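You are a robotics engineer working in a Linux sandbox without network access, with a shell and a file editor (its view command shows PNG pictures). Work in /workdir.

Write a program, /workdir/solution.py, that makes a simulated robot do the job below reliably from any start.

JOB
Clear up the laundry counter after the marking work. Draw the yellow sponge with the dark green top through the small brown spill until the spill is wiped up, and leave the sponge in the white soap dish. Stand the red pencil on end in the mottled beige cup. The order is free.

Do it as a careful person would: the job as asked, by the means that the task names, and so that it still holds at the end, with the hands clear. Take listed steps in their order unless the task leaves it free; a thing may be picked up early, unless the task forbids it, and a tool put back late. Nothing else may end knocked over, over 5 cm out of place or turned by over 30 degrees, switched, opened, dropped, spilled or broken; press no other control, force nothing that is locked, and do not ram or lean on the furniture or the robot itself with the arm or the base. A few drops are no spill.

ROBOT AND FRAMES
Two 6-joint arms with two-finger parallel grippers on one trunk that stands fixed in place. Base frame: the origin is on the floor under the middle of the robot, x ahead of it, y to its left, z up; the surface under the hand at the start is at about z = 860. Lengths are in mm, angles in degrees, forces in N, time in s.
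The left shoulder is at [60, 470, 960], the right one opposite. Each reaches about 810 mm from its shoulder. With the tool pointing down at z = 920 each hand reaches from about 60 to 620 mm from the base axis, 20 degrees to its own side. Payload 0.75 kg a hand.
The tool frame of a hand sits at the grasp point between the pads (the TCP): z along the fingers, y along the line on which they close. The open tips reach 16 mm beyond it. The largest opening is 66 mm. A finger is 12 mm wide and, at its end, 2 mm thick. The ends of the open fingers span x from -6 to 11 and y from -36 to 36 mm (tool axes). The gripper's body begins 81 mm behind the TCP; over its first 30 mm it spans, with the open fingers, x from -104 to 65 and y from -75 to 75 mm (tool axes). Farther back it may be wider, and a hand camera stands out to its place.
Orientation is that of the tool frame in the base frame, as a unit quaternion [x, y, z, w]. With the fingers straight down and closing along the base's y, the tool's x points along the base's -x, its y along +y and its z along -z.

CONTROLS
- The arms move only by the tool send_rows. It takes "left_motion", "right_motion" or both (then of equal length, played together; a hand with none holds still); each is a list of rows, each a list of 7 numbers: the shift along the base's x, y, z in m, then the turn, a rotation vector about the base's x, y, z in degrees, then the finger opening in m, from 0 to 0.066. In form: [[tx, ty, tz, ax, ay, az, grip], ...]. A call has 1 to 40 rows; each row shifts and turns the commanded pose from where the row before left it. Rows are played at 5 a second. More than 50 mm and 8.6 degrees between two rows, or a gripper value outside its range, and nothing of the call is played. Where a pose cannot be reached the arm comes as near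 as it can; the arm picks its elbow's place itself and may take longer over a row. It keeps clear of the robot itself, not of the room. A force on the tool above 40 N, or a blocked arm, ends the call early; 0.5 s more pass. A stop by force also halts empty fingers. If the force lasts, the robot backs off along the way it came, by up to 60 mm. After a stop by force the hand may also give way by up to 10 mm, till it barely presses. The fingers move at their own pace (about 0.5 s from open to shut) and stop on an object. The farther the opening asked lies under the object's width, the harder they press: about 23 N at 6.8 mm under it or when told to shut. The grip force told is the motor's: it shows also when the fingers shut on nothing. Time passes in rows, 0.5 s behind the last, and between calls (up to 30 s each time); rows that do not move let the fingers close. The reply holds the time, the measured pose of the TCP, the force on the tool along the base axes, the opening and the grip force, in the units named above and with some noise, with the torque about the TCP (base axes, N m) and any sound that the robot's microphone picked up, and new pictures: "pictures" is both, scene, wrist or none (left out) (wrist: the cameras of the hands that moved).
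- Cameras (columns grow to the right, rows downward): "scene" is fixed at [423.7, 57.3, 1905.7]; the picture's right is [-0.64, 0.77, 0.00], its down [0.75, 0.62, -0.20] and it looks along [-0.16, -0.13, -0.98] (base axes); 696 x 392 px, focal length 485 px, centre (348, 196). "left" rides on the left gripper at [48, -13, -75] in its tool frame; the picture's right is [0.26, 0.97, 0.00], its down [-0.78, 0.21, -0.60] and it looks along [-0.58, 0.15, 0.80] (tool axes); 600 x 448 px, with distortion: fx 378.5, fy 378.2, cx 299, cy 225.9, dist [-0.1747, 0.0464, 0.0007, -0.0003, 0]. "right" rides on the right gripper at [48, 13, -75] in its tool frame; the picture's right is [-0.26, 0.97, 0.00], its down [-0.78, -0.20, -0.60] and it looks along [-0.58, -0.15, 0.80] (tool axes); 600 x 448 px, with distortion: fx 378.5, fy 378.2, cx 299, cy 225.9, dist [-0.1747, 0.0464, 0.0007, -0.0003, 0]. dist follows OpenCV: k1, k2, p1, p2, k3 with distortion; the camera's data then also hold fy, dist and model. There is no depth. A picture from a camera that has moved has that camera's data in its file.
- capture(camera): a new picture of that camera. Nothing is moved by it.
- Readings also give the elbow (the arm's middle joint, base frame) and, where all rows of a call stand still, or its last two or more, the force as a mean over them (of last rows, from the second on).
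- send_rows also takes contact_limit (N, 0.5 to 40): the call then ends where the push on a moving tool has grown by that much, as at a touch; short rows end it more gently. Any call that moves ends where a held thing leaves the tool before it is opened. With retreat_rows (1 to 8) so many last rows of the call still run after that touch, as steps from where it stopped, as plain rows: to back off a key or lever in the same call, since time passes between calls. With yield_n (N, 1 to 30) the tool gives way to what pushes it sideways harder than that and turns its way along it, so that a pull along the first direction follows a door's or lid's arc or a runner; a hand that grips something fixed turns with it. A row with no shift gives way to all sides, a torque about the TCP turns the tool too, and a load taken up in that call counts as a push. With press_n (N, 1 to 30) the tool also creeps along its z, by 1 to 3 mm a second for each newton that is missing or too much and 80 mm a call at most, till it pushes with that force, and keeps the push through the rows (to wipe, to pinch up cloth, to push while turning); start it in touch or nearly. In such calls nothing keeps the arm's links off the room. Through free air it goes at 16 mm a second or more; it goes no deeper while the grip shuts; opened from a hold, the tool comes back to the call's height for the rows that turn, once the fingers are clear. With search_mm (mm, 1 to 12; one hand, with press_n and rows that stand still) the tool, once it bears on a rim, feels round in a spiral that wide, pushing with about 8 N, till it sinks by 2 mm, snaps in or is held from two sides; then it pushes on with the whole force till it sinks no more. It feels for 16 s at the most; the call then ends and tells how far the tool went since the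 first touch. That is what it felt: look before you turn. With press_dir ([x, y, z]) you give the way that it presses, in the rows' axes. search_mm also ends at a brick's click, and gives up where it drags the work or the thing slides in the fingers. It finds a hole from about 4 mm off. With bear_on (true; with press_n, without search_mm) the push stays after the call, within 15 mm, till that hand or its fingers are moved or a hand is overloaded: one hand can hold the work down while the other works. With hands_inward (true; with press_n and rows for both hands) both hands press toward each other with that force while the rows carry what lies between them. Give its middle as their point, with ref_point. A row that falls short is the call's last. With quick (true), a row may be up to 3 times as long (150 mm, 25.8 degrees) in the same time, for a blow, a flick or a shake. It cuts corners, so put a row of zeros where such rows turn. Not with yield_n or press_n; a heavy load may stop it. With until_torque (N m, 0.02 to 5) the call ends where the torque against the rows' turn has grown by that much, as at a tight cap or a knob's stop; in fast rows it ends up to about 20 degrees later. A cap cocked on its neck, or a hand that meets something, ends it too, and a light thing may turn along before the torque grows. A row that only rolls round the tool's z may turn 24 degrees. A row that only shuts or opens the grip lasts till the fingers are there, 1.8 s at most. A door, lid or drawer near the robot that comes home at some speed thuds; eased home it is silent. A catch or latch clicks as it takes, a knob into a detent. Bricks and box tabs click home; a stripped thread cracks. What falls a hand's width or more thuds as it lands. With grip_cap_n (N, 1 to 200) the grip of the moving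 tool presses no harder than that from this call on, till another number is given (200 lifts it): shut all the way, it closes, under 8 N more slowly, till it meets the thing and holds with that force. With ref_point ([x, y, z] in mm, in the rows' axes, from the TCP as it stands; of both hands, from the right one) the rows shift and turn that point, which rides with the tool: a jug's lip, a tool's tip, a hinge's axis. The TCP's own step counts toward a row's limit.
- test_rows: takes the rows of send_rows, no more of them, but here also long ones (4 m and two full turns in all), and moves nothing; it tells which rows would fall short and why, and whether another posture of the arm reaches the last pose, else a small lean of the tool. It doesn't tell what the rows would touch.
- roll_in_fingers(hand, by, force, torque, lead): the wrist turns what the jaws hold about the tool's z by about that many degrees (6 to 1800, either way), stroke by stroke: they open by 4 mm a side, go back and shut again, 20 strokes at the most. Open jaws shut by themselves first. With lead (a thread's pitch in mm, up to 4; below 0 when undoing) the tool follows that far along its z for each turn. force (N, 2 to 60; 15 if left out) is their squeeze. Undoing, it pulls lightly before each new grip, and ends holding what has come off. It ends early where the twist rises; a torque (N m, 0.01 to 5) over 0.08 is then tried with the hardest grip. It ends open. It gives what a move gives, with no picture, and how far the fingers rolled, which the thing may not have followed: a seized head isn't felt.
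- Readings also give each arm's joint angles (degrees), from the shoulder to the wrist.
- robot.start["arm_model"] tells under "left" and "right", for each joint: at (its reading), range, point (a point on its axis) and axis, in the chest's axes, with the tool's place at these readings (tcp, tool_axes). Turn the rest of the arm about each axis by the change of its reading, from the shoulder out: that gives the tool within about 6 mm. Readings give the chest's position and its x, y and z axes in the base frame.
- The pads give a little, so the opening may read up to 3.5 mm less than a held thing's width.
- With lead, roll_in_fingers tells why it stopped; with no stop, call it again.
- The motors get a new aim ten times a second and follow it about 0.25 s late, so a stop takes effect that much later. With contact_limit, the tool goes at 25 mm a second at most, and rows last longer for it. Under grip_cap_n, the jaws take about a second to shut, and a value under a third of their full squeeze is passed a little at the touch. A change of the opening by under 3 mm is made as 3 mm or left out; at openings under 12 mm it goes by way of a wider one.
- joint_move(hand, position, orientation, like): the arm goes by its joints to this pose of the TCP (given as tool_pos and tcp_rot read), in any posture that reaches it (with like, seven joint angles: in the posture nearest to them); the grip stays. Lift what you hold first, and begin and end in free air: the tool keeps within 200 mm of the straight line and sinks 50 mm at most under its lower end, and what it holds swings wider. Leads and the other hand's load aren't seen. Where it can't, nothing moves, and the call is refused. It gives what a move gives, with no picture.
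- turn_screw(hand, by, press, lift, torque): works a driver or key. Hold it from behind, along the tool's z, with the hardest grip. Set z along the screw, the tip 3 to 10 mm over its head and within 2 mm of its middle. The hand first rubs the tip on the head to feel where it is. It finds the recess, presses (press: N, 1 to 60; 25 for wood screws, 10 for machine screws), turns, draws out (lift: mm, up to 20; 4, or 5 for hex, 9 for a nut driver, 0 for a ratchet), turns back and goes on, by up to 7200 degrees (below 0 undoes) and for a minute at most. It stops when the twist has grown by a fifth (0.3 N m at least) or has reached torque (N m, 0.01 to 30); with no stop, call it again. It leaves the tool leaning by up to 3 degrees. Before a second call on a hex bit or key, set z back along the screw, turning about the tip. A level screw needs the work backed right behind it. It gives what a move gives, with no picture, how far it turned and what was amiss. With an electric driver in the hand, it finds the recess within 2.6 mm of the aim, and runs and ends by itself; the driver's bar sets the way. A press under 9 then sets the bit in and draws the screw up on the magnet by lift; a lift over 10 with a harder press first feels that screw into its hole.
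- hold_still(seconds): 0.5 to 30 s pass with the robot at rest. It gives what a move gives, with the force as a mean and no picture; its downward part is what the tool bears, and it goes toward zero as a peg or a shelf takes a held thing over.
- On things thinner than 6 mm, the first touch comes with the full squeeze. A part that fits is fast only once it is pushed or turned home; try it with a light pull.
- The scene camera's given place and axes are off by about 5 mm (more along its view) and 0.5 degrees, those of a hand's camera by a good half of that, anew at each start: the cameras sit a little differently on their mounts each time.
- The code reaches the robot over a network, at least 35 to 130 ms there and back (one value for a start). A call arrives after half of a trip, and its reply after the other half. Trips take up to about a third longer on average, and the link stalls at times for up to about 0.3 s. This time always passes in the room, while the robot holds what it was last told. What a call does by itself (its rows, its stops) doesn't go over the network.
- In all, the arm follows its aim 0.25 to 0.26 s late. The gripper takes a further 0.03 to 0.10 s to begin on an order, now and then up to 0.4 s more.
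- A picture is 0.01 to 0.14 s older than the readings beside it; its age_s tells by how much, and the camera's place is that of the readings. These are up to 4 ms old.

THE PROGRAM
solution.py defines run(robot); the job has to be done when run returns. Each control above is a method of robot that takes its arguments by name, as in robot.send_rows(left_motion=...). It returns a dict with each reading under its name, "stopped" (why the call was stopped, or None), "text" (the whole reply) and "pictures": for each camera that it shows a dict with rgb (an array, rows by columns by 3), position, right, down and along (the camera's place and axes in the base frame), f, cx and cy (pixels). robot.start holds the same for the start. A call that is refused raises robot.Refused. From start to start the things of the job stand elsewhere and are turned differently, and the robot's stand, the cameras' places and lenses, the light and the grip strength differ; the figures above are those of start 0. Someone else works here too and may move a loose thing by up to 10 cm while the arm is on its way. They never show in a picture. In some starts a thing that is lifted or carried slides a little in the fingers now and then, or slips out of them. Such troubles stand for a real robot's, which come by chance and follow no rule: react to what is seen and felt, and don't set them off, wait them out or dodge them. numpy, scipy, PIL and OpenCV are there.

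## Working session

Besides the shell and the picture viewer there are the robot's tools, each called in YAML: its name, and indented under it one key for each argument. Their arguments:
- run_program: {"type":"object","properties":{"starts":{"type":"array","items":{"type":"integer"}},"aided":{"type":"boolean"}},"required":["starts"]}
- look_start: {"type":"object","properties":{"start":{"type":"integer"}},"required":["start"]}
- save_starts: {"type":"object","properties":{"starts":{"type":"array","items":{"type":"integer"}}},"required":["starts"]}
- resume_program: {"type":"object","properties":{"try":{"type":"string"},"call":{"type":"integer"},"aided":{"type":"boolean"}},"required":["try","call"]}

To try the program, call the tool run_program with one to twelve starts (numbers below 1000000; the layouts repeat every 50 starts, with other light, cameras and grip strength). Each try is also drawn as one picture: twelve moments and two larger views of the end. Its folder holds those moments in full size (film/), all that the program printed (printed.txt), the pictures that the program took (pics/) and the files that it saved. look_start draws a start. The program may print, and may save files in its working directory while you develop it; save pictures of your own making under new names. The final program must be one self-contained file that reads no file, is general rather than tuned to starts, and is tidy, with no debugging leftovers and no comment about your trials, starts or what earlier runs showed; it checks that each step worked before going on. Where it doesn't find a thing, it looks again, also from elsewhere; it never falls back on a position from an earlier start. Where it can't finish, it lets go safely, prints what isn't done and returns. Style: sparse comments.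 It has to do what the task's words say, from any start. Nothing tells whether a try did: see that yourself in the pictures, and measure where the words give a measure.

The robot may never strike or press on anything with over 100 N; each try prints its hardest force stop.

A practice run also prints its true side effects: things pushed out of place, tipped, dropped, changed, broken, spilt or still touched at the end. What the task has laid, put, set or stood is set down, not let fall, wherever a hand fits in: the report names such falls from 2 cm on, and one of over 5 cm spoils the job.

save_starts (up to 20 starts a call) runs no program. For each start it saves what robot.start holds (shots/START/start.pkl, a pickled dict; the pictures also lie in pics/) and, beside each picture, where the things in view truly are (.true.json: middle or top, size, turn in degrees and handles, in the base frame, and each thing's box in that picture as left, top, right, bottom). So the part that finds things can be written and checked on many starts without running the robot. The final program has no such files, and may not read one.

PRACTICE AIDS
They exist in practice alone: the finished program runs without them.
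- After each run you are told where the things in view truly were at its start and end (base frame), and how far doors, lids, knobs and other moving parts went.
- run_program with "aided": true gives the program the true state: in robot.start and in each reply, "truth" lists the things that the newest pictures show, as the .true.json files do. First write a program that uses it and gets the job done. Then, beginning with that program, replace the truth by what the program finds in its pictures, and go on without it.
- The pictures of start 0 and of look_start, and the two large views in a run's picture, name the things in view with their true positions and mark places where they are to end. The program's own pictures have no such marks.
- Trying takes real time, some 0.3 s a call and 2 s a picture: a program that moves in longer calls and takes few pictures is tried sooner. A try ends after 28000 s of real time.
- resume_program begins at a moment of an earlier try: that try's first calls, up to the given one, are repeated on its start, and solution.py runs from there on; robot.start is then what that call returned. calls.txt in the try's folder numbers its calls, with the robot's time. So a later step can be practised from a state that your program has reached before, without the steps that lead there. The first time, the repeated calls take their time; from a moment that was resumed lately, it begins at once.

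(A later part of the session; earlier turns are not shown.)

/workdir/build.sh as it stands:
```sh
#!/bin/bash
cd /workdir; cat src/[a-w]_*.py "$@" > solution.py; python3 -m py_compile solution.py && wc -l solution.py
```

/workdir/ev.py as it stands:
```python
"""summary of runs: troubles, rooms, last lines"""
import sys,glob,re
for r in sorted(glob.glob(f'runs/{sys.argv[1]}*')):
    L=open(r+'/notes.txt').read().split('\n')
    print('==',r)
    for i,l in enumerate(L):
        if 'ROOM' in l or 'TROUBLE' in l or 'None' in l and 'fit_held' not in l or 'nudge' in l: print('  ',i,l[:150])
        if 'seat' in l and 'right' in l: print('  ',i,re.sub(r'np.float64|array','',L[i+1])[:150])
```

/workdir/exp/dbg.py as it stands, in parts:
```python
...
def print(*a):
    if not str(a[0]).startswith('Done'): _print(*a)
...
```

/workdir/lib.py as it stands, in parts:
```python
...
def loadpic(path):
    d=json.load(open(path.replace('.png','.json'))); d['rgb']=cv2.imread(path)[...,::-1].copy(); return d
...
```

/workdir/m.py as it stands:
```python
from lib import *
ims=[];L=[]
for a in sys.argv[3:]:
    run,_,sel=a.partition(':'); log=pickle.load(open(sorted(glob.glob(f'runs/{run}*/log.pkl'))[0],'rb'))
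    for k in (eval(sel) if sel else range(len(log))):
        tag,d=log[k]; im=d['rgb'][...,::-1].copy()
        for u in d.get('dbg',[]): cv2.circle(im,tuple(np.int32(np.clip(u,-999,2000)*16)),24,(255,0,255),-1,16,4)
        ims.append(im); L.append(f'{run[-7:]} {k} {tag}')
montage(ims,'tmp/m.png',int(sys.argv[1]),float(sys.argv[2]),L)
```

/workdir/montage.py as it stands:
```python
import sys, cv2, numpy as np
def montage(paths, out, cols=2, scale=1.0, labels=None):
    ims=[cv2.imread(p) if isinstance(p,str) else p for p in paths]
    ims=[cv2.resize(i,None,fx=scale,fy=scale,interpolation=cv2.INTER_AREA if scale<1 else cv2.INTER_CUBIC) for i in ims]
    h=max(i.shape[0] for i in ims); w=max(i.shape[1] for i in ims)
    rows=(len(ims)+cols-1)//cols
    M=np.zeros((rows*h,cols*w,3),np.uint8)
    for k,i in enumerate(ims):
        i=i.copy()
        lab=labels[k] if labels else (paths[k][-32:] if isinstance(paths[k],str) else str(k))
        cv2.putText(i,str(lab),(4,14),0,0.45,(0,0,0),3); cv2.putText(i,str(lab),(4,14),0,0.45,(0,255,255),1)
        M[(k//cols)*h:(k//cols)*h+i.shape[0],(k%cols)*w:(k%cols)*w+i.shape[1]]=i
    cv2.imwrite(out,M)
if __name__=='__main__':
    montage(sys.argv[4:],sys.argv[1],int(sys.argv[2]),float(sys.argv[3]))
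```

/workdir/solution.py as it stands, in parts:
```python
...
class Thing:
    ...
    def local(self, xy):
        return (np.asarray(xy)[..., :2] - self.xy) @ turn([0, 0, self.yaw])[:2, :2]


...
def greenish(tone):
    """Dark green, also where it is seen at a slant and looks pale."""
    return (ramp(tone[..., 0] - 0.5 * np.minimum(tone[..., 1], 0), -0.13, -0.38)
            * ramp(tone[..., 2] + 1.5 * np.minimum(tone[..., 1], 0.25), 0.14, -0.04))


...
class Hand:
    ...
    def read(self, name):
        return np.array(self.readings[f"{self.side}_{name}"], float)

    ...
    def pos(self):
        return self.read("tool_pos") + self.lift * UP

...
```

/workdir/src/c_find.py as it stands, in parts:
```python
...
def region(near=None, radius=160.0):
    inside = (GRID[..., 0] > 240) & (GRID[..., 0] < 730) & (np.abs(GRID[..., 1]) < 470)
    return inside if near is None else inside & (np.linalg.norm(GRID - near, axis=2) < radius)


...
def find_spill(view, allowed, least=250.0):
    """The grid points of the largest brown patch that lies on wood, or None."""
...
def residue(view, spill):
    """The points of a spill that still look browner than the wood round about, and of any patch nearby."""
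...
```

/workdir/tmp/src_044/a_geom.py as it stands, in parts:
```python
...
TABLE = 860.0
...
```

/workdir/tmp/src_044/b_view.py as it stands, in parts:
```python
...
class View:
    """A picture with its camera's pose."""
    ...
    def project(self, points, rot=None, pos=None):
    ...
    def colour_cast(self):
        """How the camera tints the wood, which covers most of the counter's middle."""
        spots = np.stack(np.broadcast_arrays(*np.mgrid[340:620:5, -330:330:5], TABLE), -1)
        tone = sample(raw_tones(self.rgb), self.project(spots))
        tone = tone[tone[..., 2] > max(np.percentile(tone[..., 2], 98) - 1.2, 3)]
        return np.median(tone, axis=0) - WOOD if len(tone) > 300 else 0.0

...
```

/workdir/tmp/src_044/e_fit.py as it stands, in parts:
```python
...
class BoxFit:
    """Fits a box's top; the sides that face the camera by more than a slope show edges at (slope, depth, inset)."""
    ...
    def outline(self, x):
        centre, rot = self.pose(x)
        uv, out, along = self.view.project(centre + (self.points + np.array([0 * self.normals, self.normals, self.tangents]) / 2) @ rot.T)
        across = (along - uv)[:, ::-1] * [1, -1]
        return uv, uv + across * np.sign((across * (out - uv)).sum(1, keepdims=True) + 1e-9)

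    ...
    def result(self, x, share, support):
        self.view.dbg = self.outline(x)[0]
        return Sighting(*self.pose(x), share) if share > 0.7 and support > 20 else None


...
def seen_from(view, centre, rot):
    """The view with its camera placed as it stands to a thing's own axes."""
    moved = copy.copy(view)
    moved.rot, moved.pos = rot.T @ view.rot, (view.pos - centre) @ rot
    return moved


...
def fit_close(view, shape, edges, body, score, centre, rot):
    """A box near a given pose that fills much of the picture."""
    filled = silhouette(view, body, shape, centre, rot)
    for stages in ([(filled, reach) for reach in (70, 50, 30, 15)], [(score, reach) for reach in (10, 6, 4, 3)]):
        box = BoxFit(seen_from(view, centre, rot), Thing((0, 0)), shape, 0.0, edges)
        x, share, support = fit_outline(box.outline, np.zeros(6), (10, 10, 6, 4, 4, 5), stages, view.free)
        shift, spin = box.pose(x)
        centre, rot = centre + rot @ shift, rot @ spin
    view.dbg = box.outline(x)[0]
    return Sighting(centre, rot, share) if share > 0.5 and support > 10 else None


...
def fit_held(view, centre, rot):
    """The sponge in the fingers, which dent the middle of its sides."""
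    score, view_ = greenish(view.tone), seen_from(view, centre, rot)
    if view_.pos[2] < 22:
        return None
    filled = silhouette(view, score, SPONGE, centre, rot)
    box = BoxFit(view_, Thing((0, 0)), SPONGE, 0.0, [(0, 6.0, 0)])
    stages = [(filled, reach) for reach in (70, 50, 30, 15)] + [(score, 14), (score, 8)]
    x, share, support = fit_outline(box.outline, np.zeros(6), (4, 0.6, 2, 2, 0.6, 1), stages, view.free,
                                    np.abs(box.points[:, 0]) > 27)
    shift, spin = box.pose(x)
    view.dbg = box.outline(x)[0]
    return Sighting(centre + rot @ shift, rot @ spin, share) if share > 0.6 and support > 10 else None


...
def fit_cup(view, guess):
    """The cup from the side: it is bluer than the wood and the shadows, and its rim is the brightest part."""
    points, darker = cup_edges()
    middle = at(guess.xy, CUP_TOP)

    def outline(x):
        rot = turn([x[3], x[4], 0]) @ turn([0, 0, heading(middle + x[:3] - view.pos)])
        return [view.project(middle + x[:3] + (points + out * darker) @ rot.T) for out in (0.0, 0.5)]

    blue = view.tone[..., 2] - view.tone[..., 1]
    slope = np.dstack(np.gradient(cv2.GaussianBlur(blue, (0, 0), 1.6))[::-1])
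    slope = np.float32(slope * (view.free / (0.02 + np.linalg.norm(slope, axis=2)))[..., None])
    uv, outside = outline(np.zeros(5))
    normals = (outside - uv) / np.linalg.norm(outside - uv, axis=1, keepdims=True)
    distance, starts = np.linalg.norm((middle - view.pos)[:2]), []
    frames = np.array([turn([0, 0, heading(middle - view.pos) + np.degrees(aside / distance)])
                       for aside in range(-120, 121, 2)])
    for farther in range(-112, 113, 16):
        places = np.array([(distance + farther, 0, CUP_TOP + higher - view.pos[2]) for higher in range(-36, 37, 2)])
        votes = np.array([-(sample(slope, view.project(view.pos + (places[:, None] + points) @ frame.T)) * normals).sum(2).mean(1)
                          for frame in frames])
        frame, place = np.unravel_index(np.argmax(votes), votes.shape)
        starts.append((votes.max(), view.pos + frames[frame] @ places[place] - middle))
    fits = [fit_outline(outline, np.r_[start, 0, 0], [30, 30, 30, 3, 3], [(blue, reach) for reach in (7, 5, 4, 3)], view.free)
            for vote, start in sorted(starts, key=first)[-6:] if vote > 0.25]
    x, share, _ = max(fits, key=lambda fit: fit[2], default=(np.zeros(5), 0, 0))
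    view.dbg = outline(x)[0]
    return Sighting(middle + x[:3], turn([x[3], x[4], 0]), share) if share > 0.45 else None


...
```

run_program:
  starts: [116,50,54,57,67,68,69,70,71,72]

```text
start 116: the program ran to its end; ended at 225 s after 108 calls; force stops 0; side effects: none; picture: runs/046_start116/film.png
truly, at the start (base frame, mm): sponge middle [384.0, -56.0, 876.0]; soap dish middle [573.0, -92.0, 868.0], turned 155.0 degrees; eye pencil middle [379.0, 67.0, 864.0], turned -107.0 degrees; brush cup middle [446.0, 364.0, 905.0], turned -145.0 degrees; ultrasonic cleaner start button middle [571.0, 370.0, 909.0], slid to -0.0 (shut 0.0, open 4.0); green wiping cloth middle [462.0, -372.0, 863.0], its own corners [[363.0, -268.0, 863.0], [357.0, -466.0, 863.0], [556.0, -472.0, 864.0], [562.0, -275.0, 865.0]], 100% lying open; ultrasonic cleaner lid middle [658.0, 410.0, 984.0], turned to -0.0 degrees (shut 0.0, open 105.0)
truly, at the end (base frame, mm): sponge middle [570.0, -94.0, 880.0]; soap dish middle [573.0, -92.0, 868.0], turned 155.0 degrees; eye pencil middle [448.0, 356.0, 923.0], turned -144.0 degrees; brush cup middle [446.0, 364.0, 905.0], turned -145.0 degrees; green wiping cloth middle [462.0, -372.0, 863.0], its own corners [[363.0, -268.0, 863.0], [357.0, -466.0, 863.0], [556.0, -472.0, 864.0], [562.0, -275.0, 865.0]], 100% lying open; ultrasonic cleaner start button middle [571.0, 370.0, 909.0], slid to -0.0 (shut 0.0, open 4.0); towel warmer door middle [627.0, -611.0, 1059.0], turned to 0.0 degrees (shut 0.0, open 110.0)
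truly, parts that move: ultrasonic cleaner start button slides from 0 (shut) to 4 (open) mm: -0 at the start, -0 to -0 on the way, -0 at the end; ultrasonic cleaner lid turns from 0 (shut) to 105 (open) degrees: -0 at the start, -0 to -0 on the way, -0 at the end; towel warmer door turns from 0 (shut) to 110 (open) degrees: 0 at the start, 0 to 0 on the way, 0 at the end; hand vacuum power button slides from 0 (shut) to 2 (open) mm: -0 at the start, -0 to -0 on the way, -0 at the end; cleaning cupboard right door turns from 0 (shut) to 100 (open) degrees: 0 at the start, 0 to 0 on the way, 0 at the end; battery charger spring contact slides from 0 (shut) to 4 (open) mm: -0 at the start, -0 to -0 on the way, -0 at the end; sensor soap dispenser switch turns from -11 (shut) to 11 (open) degrees: -11 at the start, -11 to -11 on the way, -11 at the end
calls 108

start 50: the program ran to its end; ended at 192 s after 106 calls; force stops 0; side effects: none; picture: runs/046_start50/film.png
truly, at the start (base frame, mm): sponge middle [322.0, -251.0, 876.0]; soap dish middle [605.0, -240.0, 868.0], turned 112.0 degrees; eye pencil middle [315.0, 38.0, 864.0], turned 175.0 degrees; brush cup middle [364.0, 184.0, 905.0], turned 58.0 degrees; mixing cup middle [420.0, 500.0, 903.0], turned -90.0 degrees; ultrasonic cleaner lid middle [608.0, 260.0, 984.0], turned to -0.0 degrees (shut 0.0, open 105.0); sensor soap dispenser middle [566.0, 660.0, 947.0], turned -90.0 degrees; glass cleaner spray trigger middle [745.0, 542.0, 1107.0], turned to -0.0 degrees (shut 0.0, open 24.0); ultrasonic cleaner start button middle [521.0, 220.0, 909.0], slid to -0.0 (shut 0.0, open 4.0); sensor soap dispenser switch middle [600.0, 619.0, 875.0], turned to -11.0 degrees (shut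 -11.0, open 11.0); ultrasonic cleaner middle [592.0, 260.0, 920.0], turned -90.0 degrees; glass cleaner spray bottle middle [759.0, 502.0, 1005.0], turned -70.0 degrees; green wiping cloth middle [412.0, -522.0, 863.0], its own corners [[313.0, -418.0, 863.0], [307.0, -616.0, 863.0], [506.0, -622.0, 864.0], [512.0, -425.0, 865.0]], 100% lying open
truly, at the end (base frame, mm): sponge middle [606.0, -239.0, 880.0]; soap dish middle [605.0, -240.0, 868.0], turned 112.0 degrees; eye pencil middle [364.0, 176.0, 923.0], turned -169.0 degrees; brush cup middle [364.0, 184.0, 905.0], turned 58.0 degrees; mixing cup middle [420.0, 500.0, 903.0], turned -90.0 degrees; green wiping cloth middle [412.0, -522.0, 863.0], its own corners [[313.0, -418.0, 863.0], [307.0, -616.0, 863.0], [506.0, -622.0, 864.0], [512.0, -425.0, 865.0]], 100% lying open; ultrasonic cleaner start button middle [521.0, 220.0, 909.0], slid to -0.0 (shut 0.0, open 4.0)
truly, parts that move: ultrasonic cleaner lid turns from 0 (shut) to 105 (open) degrees: -0 at the start, -0 to -0 on the way, -0 at the end; glass cleaner spray trigger turns from 0 (shut) to 24 (open) degrees: -0 at the start, -0 to -0 on the way, -0 at the end; ultrasonic cleaner start button slides from 0 (shut) to 4 (open) mm: -0 at the start, -0 to -0 on the way, -0 at the end; sensor soap dispenser switch turns from -11 (shut) to 11 (open) degrees: -11 at the start, -11 to -11 on the way, -11 at the end; battery charger spring contact slides from 0 (shut) to 4 (open) mm: -0 at the start, -0 to -0 on the way, -0 at the end; cleaning cupboard right door turns from 0 (shut) to 100 (open) degrees: 0 at the start, 0 to 0 on the way, 0 at the end; hand vacuum power button slides from 0 (shut) to 2 (open) mm: -0 at the start, -0 to -0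 on the way, -0 at the end; cleaning cupboard left door turns from 0 (shut) to 100 (open) degrees: 0 at the start, 0 to 0 on the way, 0 at the end
calls 106

start 54: the program ran to its end; ended at 231 s after 120 calls; force stops 0; side effects: none; picture: runs/046_start54/film.png
truly, at the start (base frame, mm): sponge middle [373.0, -117.0, 876.0]; soap dish middle [583.0, -133.0, 868.0], turned -62.0 degrees; eye pencil middle [306.0, 59.0, 864.0], turned -161.0 degrees; brush cup middle [329.0, 229.0, 905.0], turned 91.0 degrees; ultrasonic cleaner start button middle [521.0, 320.0, 909.0], slid to -0.0 (shut 0.0, open 4.0)
truly, at the end (base frame, mm): sponge middle [559.0, -85.0, 880.0]; soap dish middle [559.0, -84.0, 868.0], turned -63.0 degrees; eye pencil middle [326.0, 221.0, 923.0], turned -170.0 degrees; brush cup middle [329.0, 229.0, 905.0], turned 91.0 degrees; mixing cup middle [420.0, 600.0, 903.0], turned -90.0 degrees; green wiping cloth middle [412.0, -422.0, 863.0], its own corners [[313.0, -318.0, 863.0], [307.0, -516.0, 863.0], [506.0, -522.0, 864.0], [512.0, -325.0, 865.0]], 100% lying open; ultrasonic cleaner start button middle [521.0, 320.0, 909.0], slid to -0.0 (shut 0.0, open 4.0); towel warmer door middle [577.0, -661.0, 1059.0], turned to 0.0 degrees (shut 0.0, open 110.0); ultrasonic cleaner lid middle [608.0, 360.0, 984.0], turned to -0.0 degrees (shut 0.0, open 105.0)
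truly, parts that move: ultrasonic cleaner start button slides from 0 (shut) to 4 (open) mm: -0 at the start, -0 to -0 on the way, -0 at the end; ultrasonic cleaner lid turns from 0 (shut) to 105 (open) degrees: -0 at the start, -0 to -0 on the way, -0 at the end; towel warmer door turns from 0 (shut) to 110 (open) degrees: 0 at the start, 0 to 0 on the way, 0 at the end; hand vacuum power button slides from 0 (shut) to 2 (open) mm: -0 at the start, -0 to -0 on the way, -0 at the end; battery charger spring contact slides from 0 (shut) to 4 (open) mm: -0 at the start, -0 to -0 on the way, -0 at the end
Trouble: the dish is not where it was.
  * nudge
calls 120

start 57: the program ran to its end; ended at 210 s after 105 calls; force stops 0; side effects: none; picture: runs/046_start57/film.png
truly, at the start (base frame, mm): sponge middle [403.0, -36.0, 876.0]; soap dish middle [633.0, -194.0, 868.0], turned 170.0 degrees; eye pencil middle [374.0, 239.0, 864.0], turned 6.0 degrees; brush cup middle [551.0, 186.0, 905.0], turned 156.0 degrees; green wiping cloth middle [462.0, -372.0, 863.0], its own corners [[363.0, -268.0, 863.0], [357.0, -466.0, 863.0], [556.0, -472.0, 864.0], [562.0, -275.0, 865.0]], 100% lying open; ultrasonic cleaner start button middle [571.0, 370.0, 909.0], slid to -0.0 (shut 0.0, open 4.0)
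truly, at the end (base frame, mm): sponge middle [634.0, -196.0, 880.0]; soap dish middle [633.0, -194.0, 868.0], turned 170.0 degrees; eye pencil middle [562.0, 170.0, 931.0], turned 28.0 degrees; brush cup middle [551.0, 186.0, 905.0], turned 156.0 degrees; green wiping cloth middle [462.0, -372.0, 863.0], its own corners [[363.0, -268.0, 863.0], [357.0, -466.0, 863.0], [556.0, -472.0, 864.0], [562.0, -275.0, 865.0]], 100% lying open; mixing cup middle [470.0, 650.0, 903.0], turned -90.0 degrees; ultrasonic cleaner start button middle [571.0, 370.0, 909.0], slid to -0.0 (shut 0.0, open 4.0); towel warmer door middle [627.0, -611.0, 1059.0], turned to 0.0 degrees (shut 0.0, open 110.0)
truly, parts that move: ultrasonic cleaner start button slides from 0 (shut) to 4 (open) mm: -0 at the start, -0 to -0 on the way, -0 at the end; ultrasonic cleaner lid turns from 0 (shut) to 105 (open) degrees: -0 at the start, -0 to -0 on the way, -0 at the end; towel warmer door turns from 0 (shut) to 110 (open) degrees: 0 at the start, 0 to 0 on the way, 0 at the end; cleaning cupboard right door turns from 0 (shut) to 100 (open) degrees: 0 at the start, 0 to 0 on the way, 0 at the end; hand vacuum power button slides from 0 (shut) to 2 (open) mm: -0 at the start, -0 to -0 on the way, -0 at the end; battery charger spring contact slides from 0 (shut) to 4 (open) mm: -0 at the start, -0 to -0 on the way, -0 at the end
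calls 105

start 67: the program ran to its end; ended at 208 s after 108 calls; force stops 0; side effects: none; picture: runs/046_start67/film.png
truly, at the start (base frame, mm): sponge middle [339.0, -193.0, 876.0]; soap dish middle [544.0, -196.0, 868.0], turned -171.0 degrees; eye pencil middle [353.0, 98.0, 864.0], turned 135.0 degrees; brush cup middle [512.0, 216.0, 905.0], turned 40.0 degrees; ultrasonic cleaner start button middle [521.0, 320.0, 909.0], slid to -0.0 (shut 0.0, open 4.0); green wiping cloth middle [412.0, -422.0, 863.0], its own corners [[313.0, -318.0, 863.0], [307.0, -516.0, 863.0], [506.0, -522.0, 864.0], [512.0, -325.0, 865.0]], 100% lying open; ultrasonic cleaner lid middle [608.0, 360.0, 984.0], turned to -0.0 degrees (shut 0.0, open 105.0)
truly, at the end (base frame, mm): sponge middle [546.0, -195.0, 880.0]; soap dish middle [544.0, -196.0, 868.0], turned -171.0 degrees; eye pencil middle [520.0, 213.0, 923.0], turned -87.0 degrees; brush cup middle [512.0, 216.0, 905.0], turned 40.0 degrees; mixing cup middle [420.0, 600.0, 903.0], turned -90.0 degrees; green wiping cloth middle [412.0, -422.0, 863.0], its own corners [[313.0, -318.0, 863.0], [307.0, -516.0, 863.0], [506.0, -522.0, 864.0], [512.0, -325.0, 865.0]], 100% lying open; ultrasonic cleaner start button middle [521.0, 320.0, 909.0], slid to -0.0 (shut 0.0, open 4.0); towel warmer door middle [577.0, -661.0, 1059.0], turned to 0.0 degrees (shut 0.0, open 110.0); ultrasonic cleaner lid middle [608.0, 360.0, 984.0], turned to -0.0 degrees (shut 0.0, open 105.0)
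truly, parts that move: ultrasonic cleaner start button slides from 0 (shut) to 4 (open) mm: -0 at the start, -0 to -0 on the way, -0 at the end; ultrasonic cleaner lid turns from 0 (shut) to 105 (open) degrees: -0 at the start, -0 to -0 on the way, -0 at the end; towel warmer door turns from 0 (shut) to 110 (open) degrees: 0 at the start, 0 to 0 on the way, 0 at the end; battery charger spring contact slides from 0 (shut) to 4 (open) mm: -0 at the start, -0 to -0 on the way, -0 at the end; hand vacuum power button slides from 0 (shut) to 2 (open) mm: -0 at the start, -0 to -0 on the way, -0 at the end
calls 108

start 68: the program ran to its end; ended at 202 s after 105 calls; force stops 0; side effects: none; picture: runs/046_start68/film.png
truly, at the start (base frame, mm): sponge middle [348.0, -151.0, 876.0]; soap dish middle [515.0, -280.0, 868.0], turned -125.0 degrees; eye pencil middle [343.0, 79.0, 864.0], turned -60.0 degrees; brush cup middle [478.0, 100.0, 905.0], turned -43.0 degrees; mixing cup middle [420.0, 550.0, 903.0], turned -90.0 degrees; ultrasonic cleaner start button middle [521.0, 270.0, 909.0], slid to -0.0 (shut 0.0, open 4.0); ultrasonic cleaner lid middle [608.0, 310.0, 984.0], turned to -0.0 degrees (shut 0.0, open 105.0); green wiping cloth middle [412.0, -472.0, 863.0], its own corners [[313.0, -368.0, 863.0], [307.0, -566.0, 863.0], [506.0, -572.0, 864.0], [512.0, -375.0, 865.0]], 100% lying open; ultrasonic cleaner middle [592.0, 310.0, 920.0], turned -90.0 degrees; sensor soap dispenser middle [566.0, 710.0, 947.0], turned -90.0 degrees
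truly, at the end (base frame, mm): sponge middle [513.0, -279.0, 880.0]; soap dish middle [515.0, -280.0, 868.0], turned -125.0 degrees; eye pencil middle [477.0, 102.0, 933.0], turned 68.0 degrees; brush cup middle [478.0, 100.0, 905.0], turned -43.0 degrees; green wiping cloth middle [412.0, -472.0, 863.0], its own corners [[313.0, -368.0, 863.0], [307.0, -566.0, 863.0], [506.0, -572.0, 864.0], [512.0, -375.0, 865.0]], 100% lying open; ultrasonic cleaner start button middle [521.0, 270.0, 909.0], slid to -0.0 (shut 0.0, open 4.0); towel warmer door middle [577.0, -711.0, 1059.0], turned to 0.0 degrees (shut 0.0, open 110.0); ultrasonic cleaner lid middle [608.0, 310.0, 984.0], turned to -0.0 degrees (shut 0.0, open 105.0)
truly, parts that move: ultrasonic cleaner start button slides from 0 (shut) to 4 (open) mm: -0 at the start, -0 to -0 on the way, -0 at the end; ultrasonic cleaner lid turns from 0 (shut) to 105 (open) degrees: -0 at the start, -0 to -0 on the way, -0 at the end; sensor soap dispenser switch turns from -11 (shut) to 11 (open) degrees: -11 at the start, -11 to -11 on the way, -11 at the end; towel warmer door turns from 0 (shut) to 110 (open) degrees: 0 at the start, 0 to 0 on the way, 0 at the end; battery charger spring contact slides from 0 (shut) to 4 (open) mm: -0 at the start, -0 to -0 on the way, -0 at the end; hand vacuum power button slides from 0 (shut) to 2 (open) mm: -0 at the start, -0 to -0 on the way, -0 at the end; cleaning cupboard right door turns from 0 (shut) to 100 (open) degrees: 0 at the start, 0 to 0 on the way, 0 at the end; mending chest top drawer slides from 0 (shut) to 420 (open) mm: 0 at the start, 0 to 0 on the way, 0 at the end
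calls 105

start 69: the program ran to its end; ended at 233 s after 120 calls; force stops 0; side effects: none; picture: runs/046_start69/film.png
truly, at the start (base frame, mm): sponge middle [413.0, -89.0, 876.0]; soap dish middle [557.0, -218.0, 868.0], turned 16.0 degrees; eye pencil middle [532.0, 156.0, 864.0], turned 10.0 degrees; brush cup middle [342.0, 279.0, 905.0], turned 73.0 degrees; ultrasonic cleaner start button middle [521.0, 320.0, 909.0], slid to -0.0 (shut 0.0, open 4.0); green wiping cloth middle [412.0, -422.0, 863.0], its own corners [[313.0, -318.0, 863.0], [307.0, -516.0, 863.0], [506.0, -522.0, 864.0], [512.0, -325.0, 865.0]], 100% lying open; ultrasonic cleaner lid middle [608.0, 360.0, 984.0], turned to -0.0 degrees (shut 0.0, open 105.0)
truly, at the end (base frame, mm): sponge middle [569.0, -143.0, 880.0]; soap dish middle [568.0, -143.0, 868.0], turned 16.0 degrees; eye pencil middle [343.0, 279.0, 933.0], turned 20.0 degrees; brush cup middle [342.0, 279.0, 905.0], turned 73.0 degrees; mixing cup middle [420.0, 600.0, 903.0], turned -90.0 degrees; green wiping cloth middle [412.0, -422.0, 863.0], its own corners [[313.0, -318.0, 863.0], [307.0, -516.0, 863.0], [506.0, -522.0, 864.0], [512.0, -325.0, 865.0]], 100% lying open; ultrasonic cleaner start button middle [521.0, 320.0, 909.0], slid to -0.0 (shut 0.0, open 4.0); towel warmer door middle [577.0, -661.0, 1059.0], turned to 0.0 degrees (shut 0.0, open 110.0); ultrasonic cleaner lid middle [608.0, 360.0, 984.0], turned to -0.0 degrees (shut 0.0, open 105.0); ultrasonic cleaner middle [592.0, 360.0, 920.0], turned -90.0 degrees
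truly, parts that move: ultrasonic cleaner start button slides from 0 (shut) to 4 (open) mm: -0 at the start, -0 to -0 on the way, -0 at the end; ultrasonic cleaner lid turns from 0 (shut) to 105 (open) degrees: -0 at the start, -0 to -0 on the way, -0 at the end; towel warmer door turns from 0 (shut) to 110 (open) degrees: 0 at the start, 0 to 0 on the way, 0 at the end; hand vacuum power button slides from 0 (shut) to 2 (open) mm: -0 at the start, -0 to -0 on the way, -0 at the end; battery charger spring contact slides from 0 (shut) to 4 (open) mm: -0 at the start, -0 to -0 on the way, -0 at the end; laundry chest top drawer slides from 0 (shut) to 420 (open) mm: 0 at the start, 0 to 0 on the way, 0 at the end
Trouble: the dish is not where it was.
calls 120

start 70: the program ran to its end; ended at 214 s after 110 calls; force stops 0; side effects: none; picture: runs/046_start70/film.png
truly, at the start (base frame, mm): sponge middle [328.0, -136.0, 876.0]; soap dish middle [608.0, -174.0, 868.0], turned 172.0 degrees; eye pencil middle [324.0, 142.0, 864.0], turned 15.0 degrees; brush cup middle [421.0, 257.0, 905.0], turned -51.0 degrees; ultrasonic cleaner start button middle [521.0, 270.0, 909.0], slid to -0.0 (shut 0.0, open 4.0); ultrasonic cleaner lid middle [608.0, 310.0, 984.0], turned to -0.0 degrees (shut 0.0, open 105.0); ultrasonic cleaner middle [592.0, 310.0, 920.0], turned -90.0 degrees
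truly, at the end (base frame, mm): sponge middle [608.0, -175.0, 880.0]; soap dish middle [608.0, -174.0, 868.0], turned 172.0 degrees; eye pencil middle [429.0, 240.0, 931.0], turned 41.0 degrees; brush cup middle [421.0, 257.0, 905.0], turned -51.0 degrees; green wiping cloth middle [412.0, -472.0, 863.0], its own corners [[313.0, -368.0, 863.0], [307.0, -566.0, 863.0], [506.0, -572.0, 864.0], [512.0, -375.0, 865.0]], 100% lying open; ultrasonic cleaner start button middle [521.0, 270.0, 909.0], slid to -0.0 (shut 0.0, open 4.0); towel warmer door middle [577.0, -711.0, 1059.0], turned to 0.0 degrees (shut 0.0, open 110.0); ultrasonic cleaner lid middle [608.0, 310.0, 984.0], turned to -0.0 degrees (shut 0.0, open 105.0)
truly, parts that move: ultrasonic cleaner start button slides from 0 (shut) to 4 (open) mm: -0 at the start, -0 to -0 on the way, -0 at the end; ultrasonic cleaner lid turns from 0 (shut) to 105 (open) degrees: -0 at the start, -0 to -0 on the way, -0 at the end; towel warmer door turns from 0 (shut) to 110 (open) degrees: 0 at the start, 0 to 0 on the way, 0 at the end; hand vacuum power button slides from 0 (shut) to 2 (open) mm: -0 at the start, -0 to -0 on the way, -0 at the end; battery charger spring contact slides from 0 (shut) to 4 (open) mm: -0 at the start, -0 to -0 on the way, -0 at the end; sensor soap dispenser switch turns from -11 (shut) to 11 (open) degrees: -11 at the start, -11 to -11 on the way, -11 at the end
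calls 110

start 71: the program ran to its end; ended at 189 s after 96 calls; force stops 0; side effects: none; picture: runs/046_start71/film.png
truly, at the start (base frame, mm): sponge middle [470.0, -88.0, 876.0]; soap dish middle [458.0, -229.0, 868.0], turned 12.0 degrees; eye pencil middle [338.0, 115.0, 864.0], turned -3.0 degrees; brush cup middle [382.0, 306.0, 905.0], turned 96.0 degrees; ultrasonic cleaner start button middle [521.0, 320.0, 909.0], slid to -0.0 (shut 0.0, open 4.0); green wiping cloth middle [412.0, -422.0, 863.0], its own corners [[313.0, -318.0, 863.0], [307.0, -516.0, 863.0], [506.0, -522.0, 864.0], [512.0, -325.0, 865.0]], 100% lying open; ultrasonic cleaner lid middle [608.0, 360.0, 984.0], turned to -0.0 degrees (shut 0.0, open 105.0)
truly, at the end (base frame, mm): sponge middle [459.0, -229.0, 880.0]; soap dish middle [458.0, -229.0, 868.0], turned 12.0 degrees; eye pencil middle [385.0, 287.0, 931.0], turned 30.0 degrees; brush cup middle [382.0, 306.0, 905.0], turned 96.0 degrees; mixing cup middle [420.0, 600.0, 903.0], turned -90.0 degrees; green wiping cloth middle [412.0, -422.0, 863.0], its own corners [[313.0, -318.0, 863.0], [307.0, -516.0, 863.0], [506.0, -522.0, 864.0], [512.0, -325.0, 865.0]], 100% lying open; ultrasonic cleaner start button middle [521.0, 320.0, 909.0], slid to -0.0 (shut 0.0, open 4.0); towel warmer door middle [577.0, -661.0, 1059.0], turned to 0.0 degrees (shut 0.0, open 110.0); ultrasonic cleaner lid middle [608.0, 360.0, 984.0], turned to -0.0 degrees (shut 0.0, open 105.0)
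truly, parts that move: ultrasonic cleaner start button slides from 0 (shut) to 4 (open) mm: -0 at the start, -0 to -0 on the way, -0 at the end; ultrasonic cleaner lid turns from 0 (shut) to 105 (open) degrees: -0 at the start, -0 to -0 on the way, -0 at the end; towel warmer door turns from 0 (shut) to 110 (open) degrees: 0 at the start, 0 to 0 on the way, 0 at the end; hand vacuum power button slides from 0 (shut) to 2 (open) mm: -0 at the start, -0 to -0 on the way, -0 at the end; battery charger spring contact slides from 0 (shut) to 4 (open) mm: -0 at the start, -0 to -0 on the way, -0 at the end; sensor soap dispenser switch turns from -11 (shut) to 11 (open) degrees: -11 at the start, -11 to -11 on the way, -11 at the end
calls 96

start 72: the program ran to its end; ended at 238 s after 128 calls; force stops 0; side effects: none; picture: runs/046_start72/film.png
truly, at the start (base frame, mm): sponge middle [325.0, -98.0, 876.0]; soap dish middle [557.0, -127.0, 868.0], turned 105.0 degrees; eye pencil middle [376.0, 151.0, 864.0], turned -74.0 degrees; brush cup middle [378.0, 280.0, 905.0], turned 128.0 degrees; green wiping cloth middle [412.0, -372.0, 863.0], its own corners [[313.0, -268.0, 863.0], [307.0, -466.0, 863.0], [506.0, -472.0, 864.0], [512.0, -275.0, 865.0]], 100% lying open; ultrasonic cleaner start button middle [521.0, 370.0, 909.0], slid to -0.0 (shut 0.0, open 4.0)
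truly, at the end (base frame, mm): sponge middle [560.0, -128.0, 880.0]; soap dish middle [557.0, -127.0, 868.0], turned 105.0 degrees; eye pencil middle [380.0, 260.0, 931.0], turned 4.0 degrees; brush cup middle [378.0, 280.0, 905.0], turned 128.0 degrees; green wiping cloth middle [412.0, -372.0, 863.0], its own corners [[313.0, -268.0, 863.0], [307.0, -466.0, 863.0], [506.0, -472.0, 864.0], [512.0, -275.0, 865.0]], 100% lying open; ultrasonic cleaner start button middle [521.0, 370.0, 909.0], slid to -0.0 (shut 0.0, open 4.0); towel warmer door middle [577.0, -611.0, 1059.0], turned to 0.0 degrees (shut 0.0, open 110.0); ultrasonic cleaner lid middle [608.0, 410.0, 984.0], turned to -0.0 degrees (shut 0.0, open 105.0); ultrasonic cleaner middle [592.0, 410.0, 920.0], turned -90.0 degrees
truly, parts that move: ultrasonic cleaner start button slides from 0 (shut) to 4 (open) mm: -0 at the start, -0 to -0 on the way, -0 at the end; ultrasonic cleaner lid turns from 0 (shut) to 105 (open) degrees: -0 at the start, -0 to -0 on the way, -0 at the end; towel warmer door turns from 0 (shut) to 110 (open) degrees: 0 at the start, 0 to 0 on the way, 0 at the end; battery charger spring contact slides from 0 (shut) to 4 (open) mm: -0 at the start, -0 to -0 on the way, -0 at the end; cleaning cupboard right door turns from 0 (shut) to 100 (open) degrees: 0 at the start, 0 to 0 on the way, 0 at the end; hand vacuum power button slides from 0 (shut) to 2 (open) mm: -0 at the start, -0 to -0 on the way, -0 at the end; mending chest top drawer slides from 0 (shut) to 420 (open) mm: 0 at the start, 0 to 0 on the way, 0 at the end
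Trouble: the sponge clings to the fingers.
calls 128
```

```bash
cd /workdir && ls runs/046_start72 runs/046_start72/pics | head -30; cat lib.py; python ev.py 046; grep -n -B12 -A14 "clings" runs/046_start72/notes.txt | cut -c1-200
```

```text
runs/046_start72:
calls.pkl
calls.txt
film
film.png
log.pkl
notes.txt
pics
printed.txt
solution.py

runs/046_start72/pics:
000_left.json
000_left.png
000_right.json
000_right.png
000_scene.json
000_scene.png
001_left.json
001_left.png
003_left.json
003_left.png
006_left.json
006_left.png
007_right.json
007_right.png
009_right.json
009_right.png
012_right.json
012_right.png
import glob,pickle,json,sys
exec(''.join(open(f).read() for f in sorted(glob.glob('/workdir/src/[a-w]_*.py'))))
from montage import montage
np.set_printoptions(precision=1,suppress=True,linewidth=200)
def loadpic(path):
    d=json.load(open(path.replace('.png','.json'))); d['rgb']=cv2.imread(path)[...,::-1].copy(); return d
def views(run,gain=None):
    out=[];casts={}
    for tag,d in pickle.load(open(sorted(glob.glob(f'/workdir/runs/{run}*/log.pkl'))[0],'rb')):
        v=View.__new__(View); v.__dict__.update(d); v.tag=tag; out.append(v); c=d.get('side','scene')
        if callable(gain): v.rgb=np.uint8(np.clip(gain(np.float32(v.rgb)),0,255))
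        elif gain is not None: v.rgb=np.uint8(np.clip(v.rgb*np.float32(gain),0,255))
        if c not in casts: casts[c]=v.colour_cast()
        v.tone=tones(v.rgb,casts[c])
    return out
== runs/046_start116
   59      fit_sponge {'yaw': (155.38), 'score': (1.0), 'centre': ([572.8, -94.1, 893. ]), 'tilt': ([-0.4, -0. , -0. ])}
== runs/046_start50
   54      fit_sponge {'yaw': (109.58), 'score': (0.97), 'centre': ([ 611.3, -247.4,  893.2]), 'tilt': ([-0.9,  0.2, -0. ])}
== runs/046_start54
   39 TROUBLE the dish is not where it was
   67      fit_sponge {'yaw': (116.09), 'score': (1.0), 'centre': ([560.2, -81.3, 900.7]), 'tilt': ([ 4.7, -9.7,  0. ])}
   69 >> Stowing nudge call 82
   70      fit_sponge {'yaw': (120.49), 'score': (1.0), 'centre': ([557.1, -78.2, 894. ]), 'tilt': ([-0.1,  1.2,  0. ])}
== runs/046_start57
   55      fit_sponge {'yaw': (171.5), 'score': (1.0), 'centre': ([ 637.4, -193.9,  895.3]), 'tilt': ([-0.3, -0.6, -0. ])}
== runs/046_start67
   54      fit_sponge {'yaw': (13.73), 'score': (0.98), 'centre': ([ 544.8, -186.3,  895.8]), 'tilt': ([ 0.6,  0.5, -0. ])}
== runs/046_start68
   58      fit_sponge {'yaw': (54.46), 'score': (1.0), 'centre': ([ 513.5, -274.6,  894.9]), 'tilt': ([0.5, 0.2, 0. ])}
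== runs/046_start69
   36      close_dish None
   37 TROUBLE the dish is not where it was
   66      fit_sponge {'yaw': (15.09), 'score': (1.0), 'centre': ([ 571.7, -140.9,  894.7]), 'tilt': ([ 0.5, -0.3,  0. ])}
   76    ROOM sight/vantage/travel left walls -12 clutter 46
== runs/046_start70
   55      fit_sponge {'yaw': (169.83), 'score': (1.0), 'centre': ([ 609.6, -177.6,  893.1]), 'tilt': ([ 0.3, -0.3,  0. ])}
== runs/046_start71
   54      fit_sponge {'yaw': (7.99), 'score': (1.0), 'centre': ([ 461.4, -227.2,  894. ]), 'tilt': ([ 0.6, -0.1,  0. ])}
== runs/046_start72
   29 TROUBLE the sponge clings to the fingers
   62      fit_sponge {'yaw': (108.85), 'score': (1.0), 'centre': ([ 554.6, -124.2,  893.1]), 'tilt': ([-0. ,  0.5,  0. ])}
18-10 call 28 take/measure/look right [ 335.8 -115.6  916.9] [21. 39.] 44.7 5.4
19-     fit_held shift [ 1.2 -0.6 -3.4] [-0.7 -3.1  0.7] 0.76
20-11 call 32 run/measure/look right [538.4  20.2 925.3] [50. 41.] 44.7 5.7
21-     fit_held None
22-12 call 38 run/measure/look right [541.9  29.1 922. ] [50. 44.] 44.7 5.5
23-     fit_held shift [ 1.4 -0.4 -6.6] [0.1 1.3 1. ] 0.62
24->> Sponge put_back call 38
25->> Sponge let_go call 42
26-13 call 45 put_back/g/let_go right [ 355.9 -112.6  942.9] [20. 41.] 65.6 0.0
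27-14 call 48 put_back/g/let_go right [ 355.7 -113.3  942.2] [20. 41.] 65.6 0.0
28-15 call 51 put_back/g/let_go right [ 355.  -113.2  943.7] [20. 41.] 65.6 0.0
29-   !! 53 [] stopped in row 3 (right hand): the held thing left the tool; the commanded pose is now the measured one
30:TROUBLE the sponge clings to the fingers
31->> Sponge recover call 53
32->> Sponge put_back call 53
33->> Sponge let_go call 56
34-16 call 59 put_back/g/let_go right [ 355.5 -113.5  941.5] [21. 41.] 66.0 0.0
35-17 call 61 scene
36->> Wiping done call 61
37-   done -> True
38-18 call 62 scene
39->> Stowing done call 62
40-   done -> False
41->> Stowing run call 62
42-19 call 64 sight/glance/vantage right [ 559.1 -220.2  986.5] [-258.   15.] 66.0 0.2
43-     fit_dish {'yaw': np.float64(108.51), 'score': np.float64(0.99), 'centre': array([ 550.7, -122.4,  880.3]), 'tilt': array([ 1.8,  0.4, -0. ])}
44-20 call 66 g/run/sight right [ 546.8 -130.5  931.4] [-252.   35.] 66.0 0.1
```

```bash
cd /workdir && cat > sp.py <<'E'
"""sp.py RUNPREFIX -> tmp/sp.png : the spill's place in the first and the last scene picture (from pics/), top views"""
from lib import *
tiles=[]
for r in sorted(glob.glob(f'runs/{sys.argv[1]}*')):
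    ps=sorted(glob.glob(r+'/pics/*_scene.png'))
    v0=View(loadpic(ps[0])); cast=v0.colour_cast(); a,b=(View(loadpic(p),cast) for p in (ps[1],ps[-1]))
    s=find_spill(a,region()); m=s.mean(0)
    g=np.dstack([m+np.dstack(np.mgrid[90:-90:-1,90:-90:-1]),np.full((180,180),TABLE)])
    ims=[cv2.remap(v.rgb,*np.float32(v.project(g)).transpose(2,0,1),cv2.INTER_CUBIC) for v in (a,b)]
    t=np.vstack(ims).copy(); cv2.putText(t,r.split('start')[1],(3,14),0,.5,(255,0,0),1); tiles.append(t)
    print(r,m,len(s)*4,'mm2; residue',len(residue(b,s)))
rows=[np.hstack(tiles[i:i+6]+[np.zeros_like(tiles[0])]*(6-len(tiles[i:i+6]))) for i in range(0,len(tiles),6)]
cv2.imwrite('tmp/sp.png',np.vstack(rows)[...,::-1])
E
python sp.py 046; python m.py 4 0.6 "046_start72:[12,13,15,16]"
```

```text
runs/046_start116 [531.8  74.7] 2368 mm2; residue 0
runs/046_start50 [471.7 -83. ] 2068 mm2; residue 0
runs/046_start54 [491.7  23.9] 2304 mm2; residue 0
runs/046_start57 [543.   77.9] 2476 mm2; residue 0
runs/046_start67 [486.7   9.7] 2384 mm2; residue 0
runs/046_start68 [471.6 -25.7] 2356 mm2; residue 0
runs/046_start69 [476.5  24.2] 2156 mm2; residue 0
runs/046_start70 [469.1 -26.1] 2148 mm2; residue 0
runs/046_start71 [481.5  25.3] 2248 mm2; residue 0
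runs/046_start72 [485.7  66.8] 2260 mm2; residue 0
```

View /workdir/tmp/sp.png

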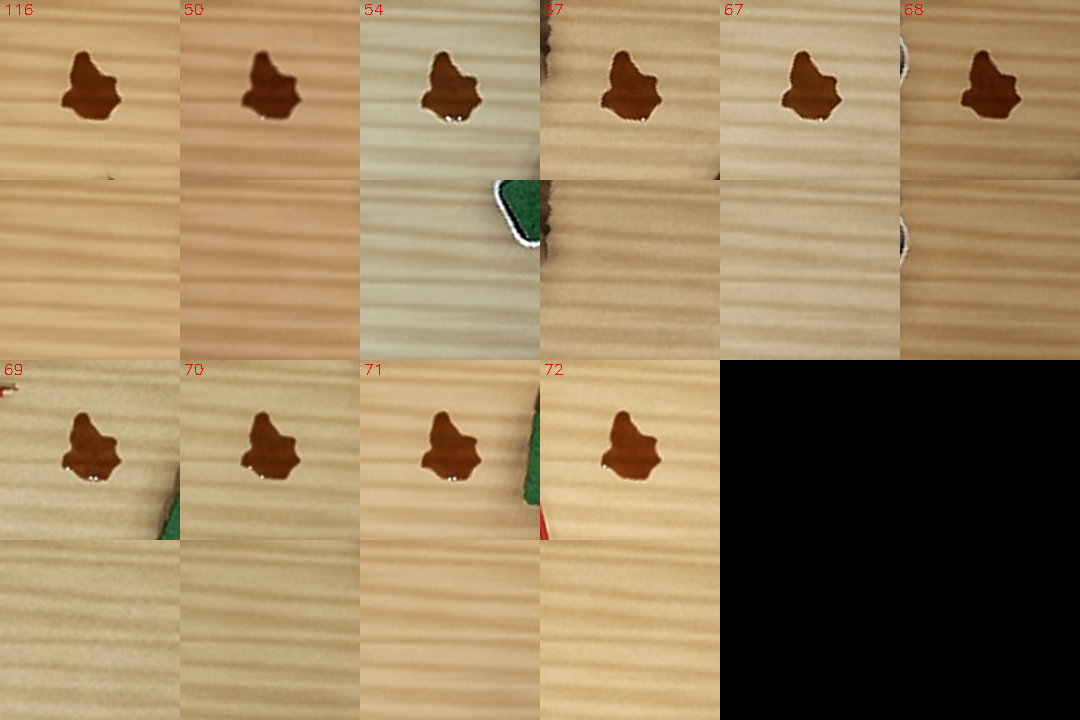

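View /workdir/tmp/m.png

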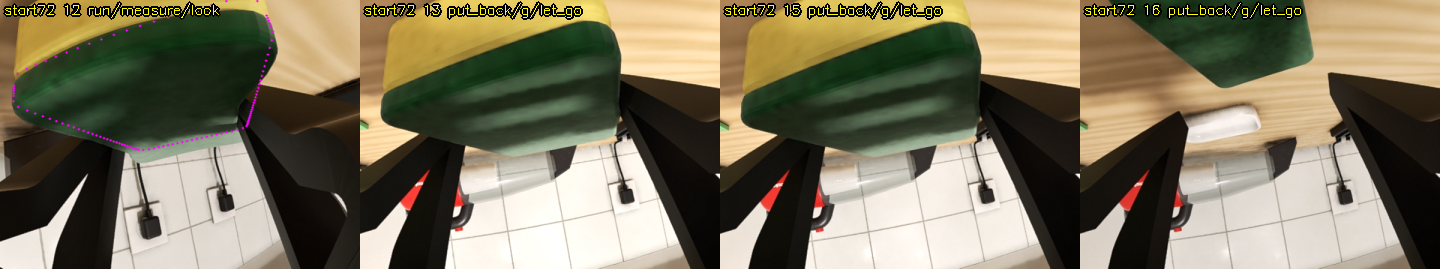

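```bash
cd /workdir && python - <<'E'
def sub(f,a,b,n=1):
    s=open(f).read(); assert s.count(a)==n,(f,a,s.count(a)); open(f,'w').write(s.replace(a,b))
f='src/e_fit.py'
sub(f,'        self.view.dbg = self.outline(x)[0]\n','')
sub(f,'    view.dbg = box.outline(x)[0]\n','',2)
sub(f,'    view.dbg = outline(x)[0]\n','')
sub(f,'''    score, view_ = greenish(view.tone), seen_from(view, centre, rot)
    if view_.pos[2] < 22:''','''    score, local = greenish(view.tone), seen_from(view, centre, rot)
    if local.pos[2] < 22:''')
sub(f,'BoxFit(view_, Thing','BoxFit(local, Thing')
E
./build.sh; awk 'length>120 {print FILENAME":"FNR": "length}' src/*.py; python -m pyflakes solution.py 2>&1 | head; python - <<'E'
import re,ast
s=open('/workdir/solution.py').read(); t=ast.parse(s)
names=set()
for n in ast.walk(t):
    if isinstance(n,(ast.FunctionDef,ast.ClassDef)): names.add(n.name)
for n in t.body:
    if isinstance(n,ast.Assign):
        for x in ast.walk(n.targets[0]):
            if isinstance(x,ast.Name): names.add(x.id)
for n in sorted(names):
    c=len(re.findall(r'\b'+n+r'\b',s))
    if c<2: print('unused',n)
# unused args / locals
for fn in ast.walk(t):
    if isinstance(fn,ast.FunctionDef):
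        loads={x.id for x in ast.walk(fn) if isinstance(x,ast.Name) and isinstance(x.ctx,ast.Load)}
        st={x.id for x in ast.walk(fn) if isinstance(x,ast.Name) and isinstance(x.ctx,ast.Store)}|{a.arg for a in fn.args.args}
        u=st-loads-{'_','self'}
        if u: print(fn.name,u)
        d=fn.args.args[len(fn.args.args)-len(fn.args.defaults):]
        if d: print('   defaults',fn.name,[a.arg for a in d],len(re.findall(r'\b'+fn.name+r'\(',s))-1)
E
```

```text
1873 solution.py
src/e_fit.py:60: 138
src/e_fit.py:252: 130
src/e_fit.py:256: 126
src/f_counter.py:69: 122
src/f_counter.py:143: 122
src/g_sponge.py:262: 121
src/g_sponge.py:351: 129
src/h_pencil.py:163: 122
python3.13: No module named pyflakes
   defaults wrap ['period'] 12
   defaults attitude ['pitch'] 13
   defaults sample ['border'] 16
   defaults fit_outline ['used'] 5
   defaults best_box ['step', 'in_view'] 4
   defaults region ['near', 'radius'] 5
   defaults ring ['count'] 3
   defaults cup_outline ['rot', 'pos'] 1
   defaults find_spill ['least'] 2
   defaults hull ['load'] 13
   defaults box_rim ['spacing'] 2
   defaults outline_of ['out'] 8
   defaults fit_sponge ['top', 'tilt'] 1
   defaults see_to ['tries'] 2
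   defaults __init__ ['cast', 'rot', 'pos'] 10
   defaults project ['rot', 'pos'] 15
   defaults __init__ ['yaw', 'score'] 10
   defaults bend ['extra'] 3
   defaults lean_to_reach ['most'] 6
   defaults rest ['rows', 'rise'] 3
   defaults go ['rot', 'step'] 19
   defaults settle ['tolerance', 'tries'] 11
   defaults set_grip ['rows'] 10
   defaults __init__ ['score'] 10
   defaults fit ['used'] 10
   defaults gap ['skip'] 13
   defaults travel ['skip'] 15
   defaults best_entry ['usual'] 3
   defaults take ['level'] 5
   defaults strokes ['aside'] 2
   defaults pose ['usual'] 10
   defaults grasp ['turns'] 3
```

```bash
cd /workdir && grep -n "border\|View(\|cup_outline\|fit_sponge\|calibrate\|\*\*options\|\.go(.*limit\|self.lens = \|\.raised" src/*.py | cut -c1-190; for l in e_fit.py:60 e_fit.py:252 e_fit.py:256 f_counter.py:69 f_counter.py:143 g_sponge.py:262 g_sponge.py:351 h_pencil.py:163; do sed -n "${l#*:}p" src/${l%:*}; done
```

```text
src/b_view.py:24:def sample(image, uv, border=0.0):
src/b_view.py:26:    return cv2.remap(image, uv[..., 0], uv[..., 1], cv2.INTER_LINEAR, borderValue=(border,) * 3)
src/c_find.py:92:            total, share = (cv2.filter2D(image, -1, kernel / kernel.sum(), borderType=cv2.BORDER_CONSTANT)
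src/c_find.py:138:def cup_outline(view, xy, rot=None, pos=None):
src/c_find.py:167:        edge, outside = cup_outline(view, xy)
src/d_hand.py:59:        self.lens = View(robot.start["pictures"][side])
src/d_hand.py:183:    def play(self, poses, **options):
src/d_hand.py:187:            stopped = self.send(rows, **options)
src/d_hand.py:198:    def send(self, rows, **options):
src/d_hand.py:200:            reply = self.robot.send_rows(**{f"{self.side}_motion": np.array(rows, float).tolist()}, **options)
src/d_hand.py:208:    def rest(self, rows=1, rise=0.0, **options):
src/d_hand.py:209:        return self.send([[0, 0, rise / rows / 1000, 0, 0, 0, self.grip / 1000]] * rows, **options)
src/d_hand.py:211:    def go(self, pos, rot=None, step=30.0, **options):
src/d_hand.py:212:        return self.play(self.line([(pos, self.rot if rot is None else rot)], step), **options)
src/d_hand.py:234:    def set_grip(self, opening, rows=2, **options):
src/d_hand.py:236:        return self.rest(rows, **options)
src/d_hand.py:241:        view = View(self.readings["pictures"][self.side], self.cast, *eye)
src/d_hand.py:278:    def calibrate(self, views):
src/e_fit.py:81:def fit_sponge(view, guess, top=SPONGE_TOP, tilt=4.0):
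src/f_counter.py:24:        self.cast = View(robot.start["pictures"]["scene"]).colour_cast()
src/f_counter.py:46:            hand.calibrate(views)
src/f_counter.py:53:        view = View(self.robot.capture(camera="scene")["pictures"]["scene"], self.cast)
src/f_counter.py:128:                gaps.append(np.maximum(box_distance(thing.local(points), shape), points[:, 2] - top - thing.raised))
src/g_sponge.py:47:        return self.accept(name, (fit_sponge if name == "sponge" else fit_dish)(view, thing))
src/g_sponge.py:419:            seen = fit_sponge(view, dish, SPONGE_TOP + 8, 10.0)
src/g_sponge.py:423:            self.counter.things["sponge"], seen.raised = seen, tops[:, 2].max() - SPONGE_TOP
src/g_sponge.py:424:            if seen.raised < DISH_FLOOR - TABLE + 6.5:
        uv, out, along = self.view.project(centre + (self.points + np.array([0 * self.normals, self.normals, self.tangents]) / 2) @ rot.T)
        votes = np.array([-(sample(slope, view.project(view.pos + (places[:, None] + points) @ frame.T)) * normals).sum(2).mean(1)
    fits = [fit_outline(outline, np.r_[start, 0, 0], [30, 30, 30, 3, 3], [(blue, reach) for reach in (7, 5, 4, 3)], view.free)
        """Maps of what a view shows, where that is neither wood nor the job's things, and where it is not flat either."""
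            stops = [hand.lean_to_reach(at(p, z), r, at(p, z)) for p, r in ((hand.pos, hand.rot), (pos, rot)) if p[2] < z]
                    found = self.sponge.sole_at(held, middle + toward(yaw + 90) * (edge + side * beyond), TABLE, yaw, 16)
        pitches = [pitch for pitch in (32, 40, 48, 54) if hand.bend(*self.astride(listed, pitch), extra=pitch - 36) > LEAST_BEND]
                near = np.linalg.norm((over[0] - hand.pos)[:2]) < 24 and np.linalg.norm(turn_of(over[1] @ hand.rot.T)) < 9
```

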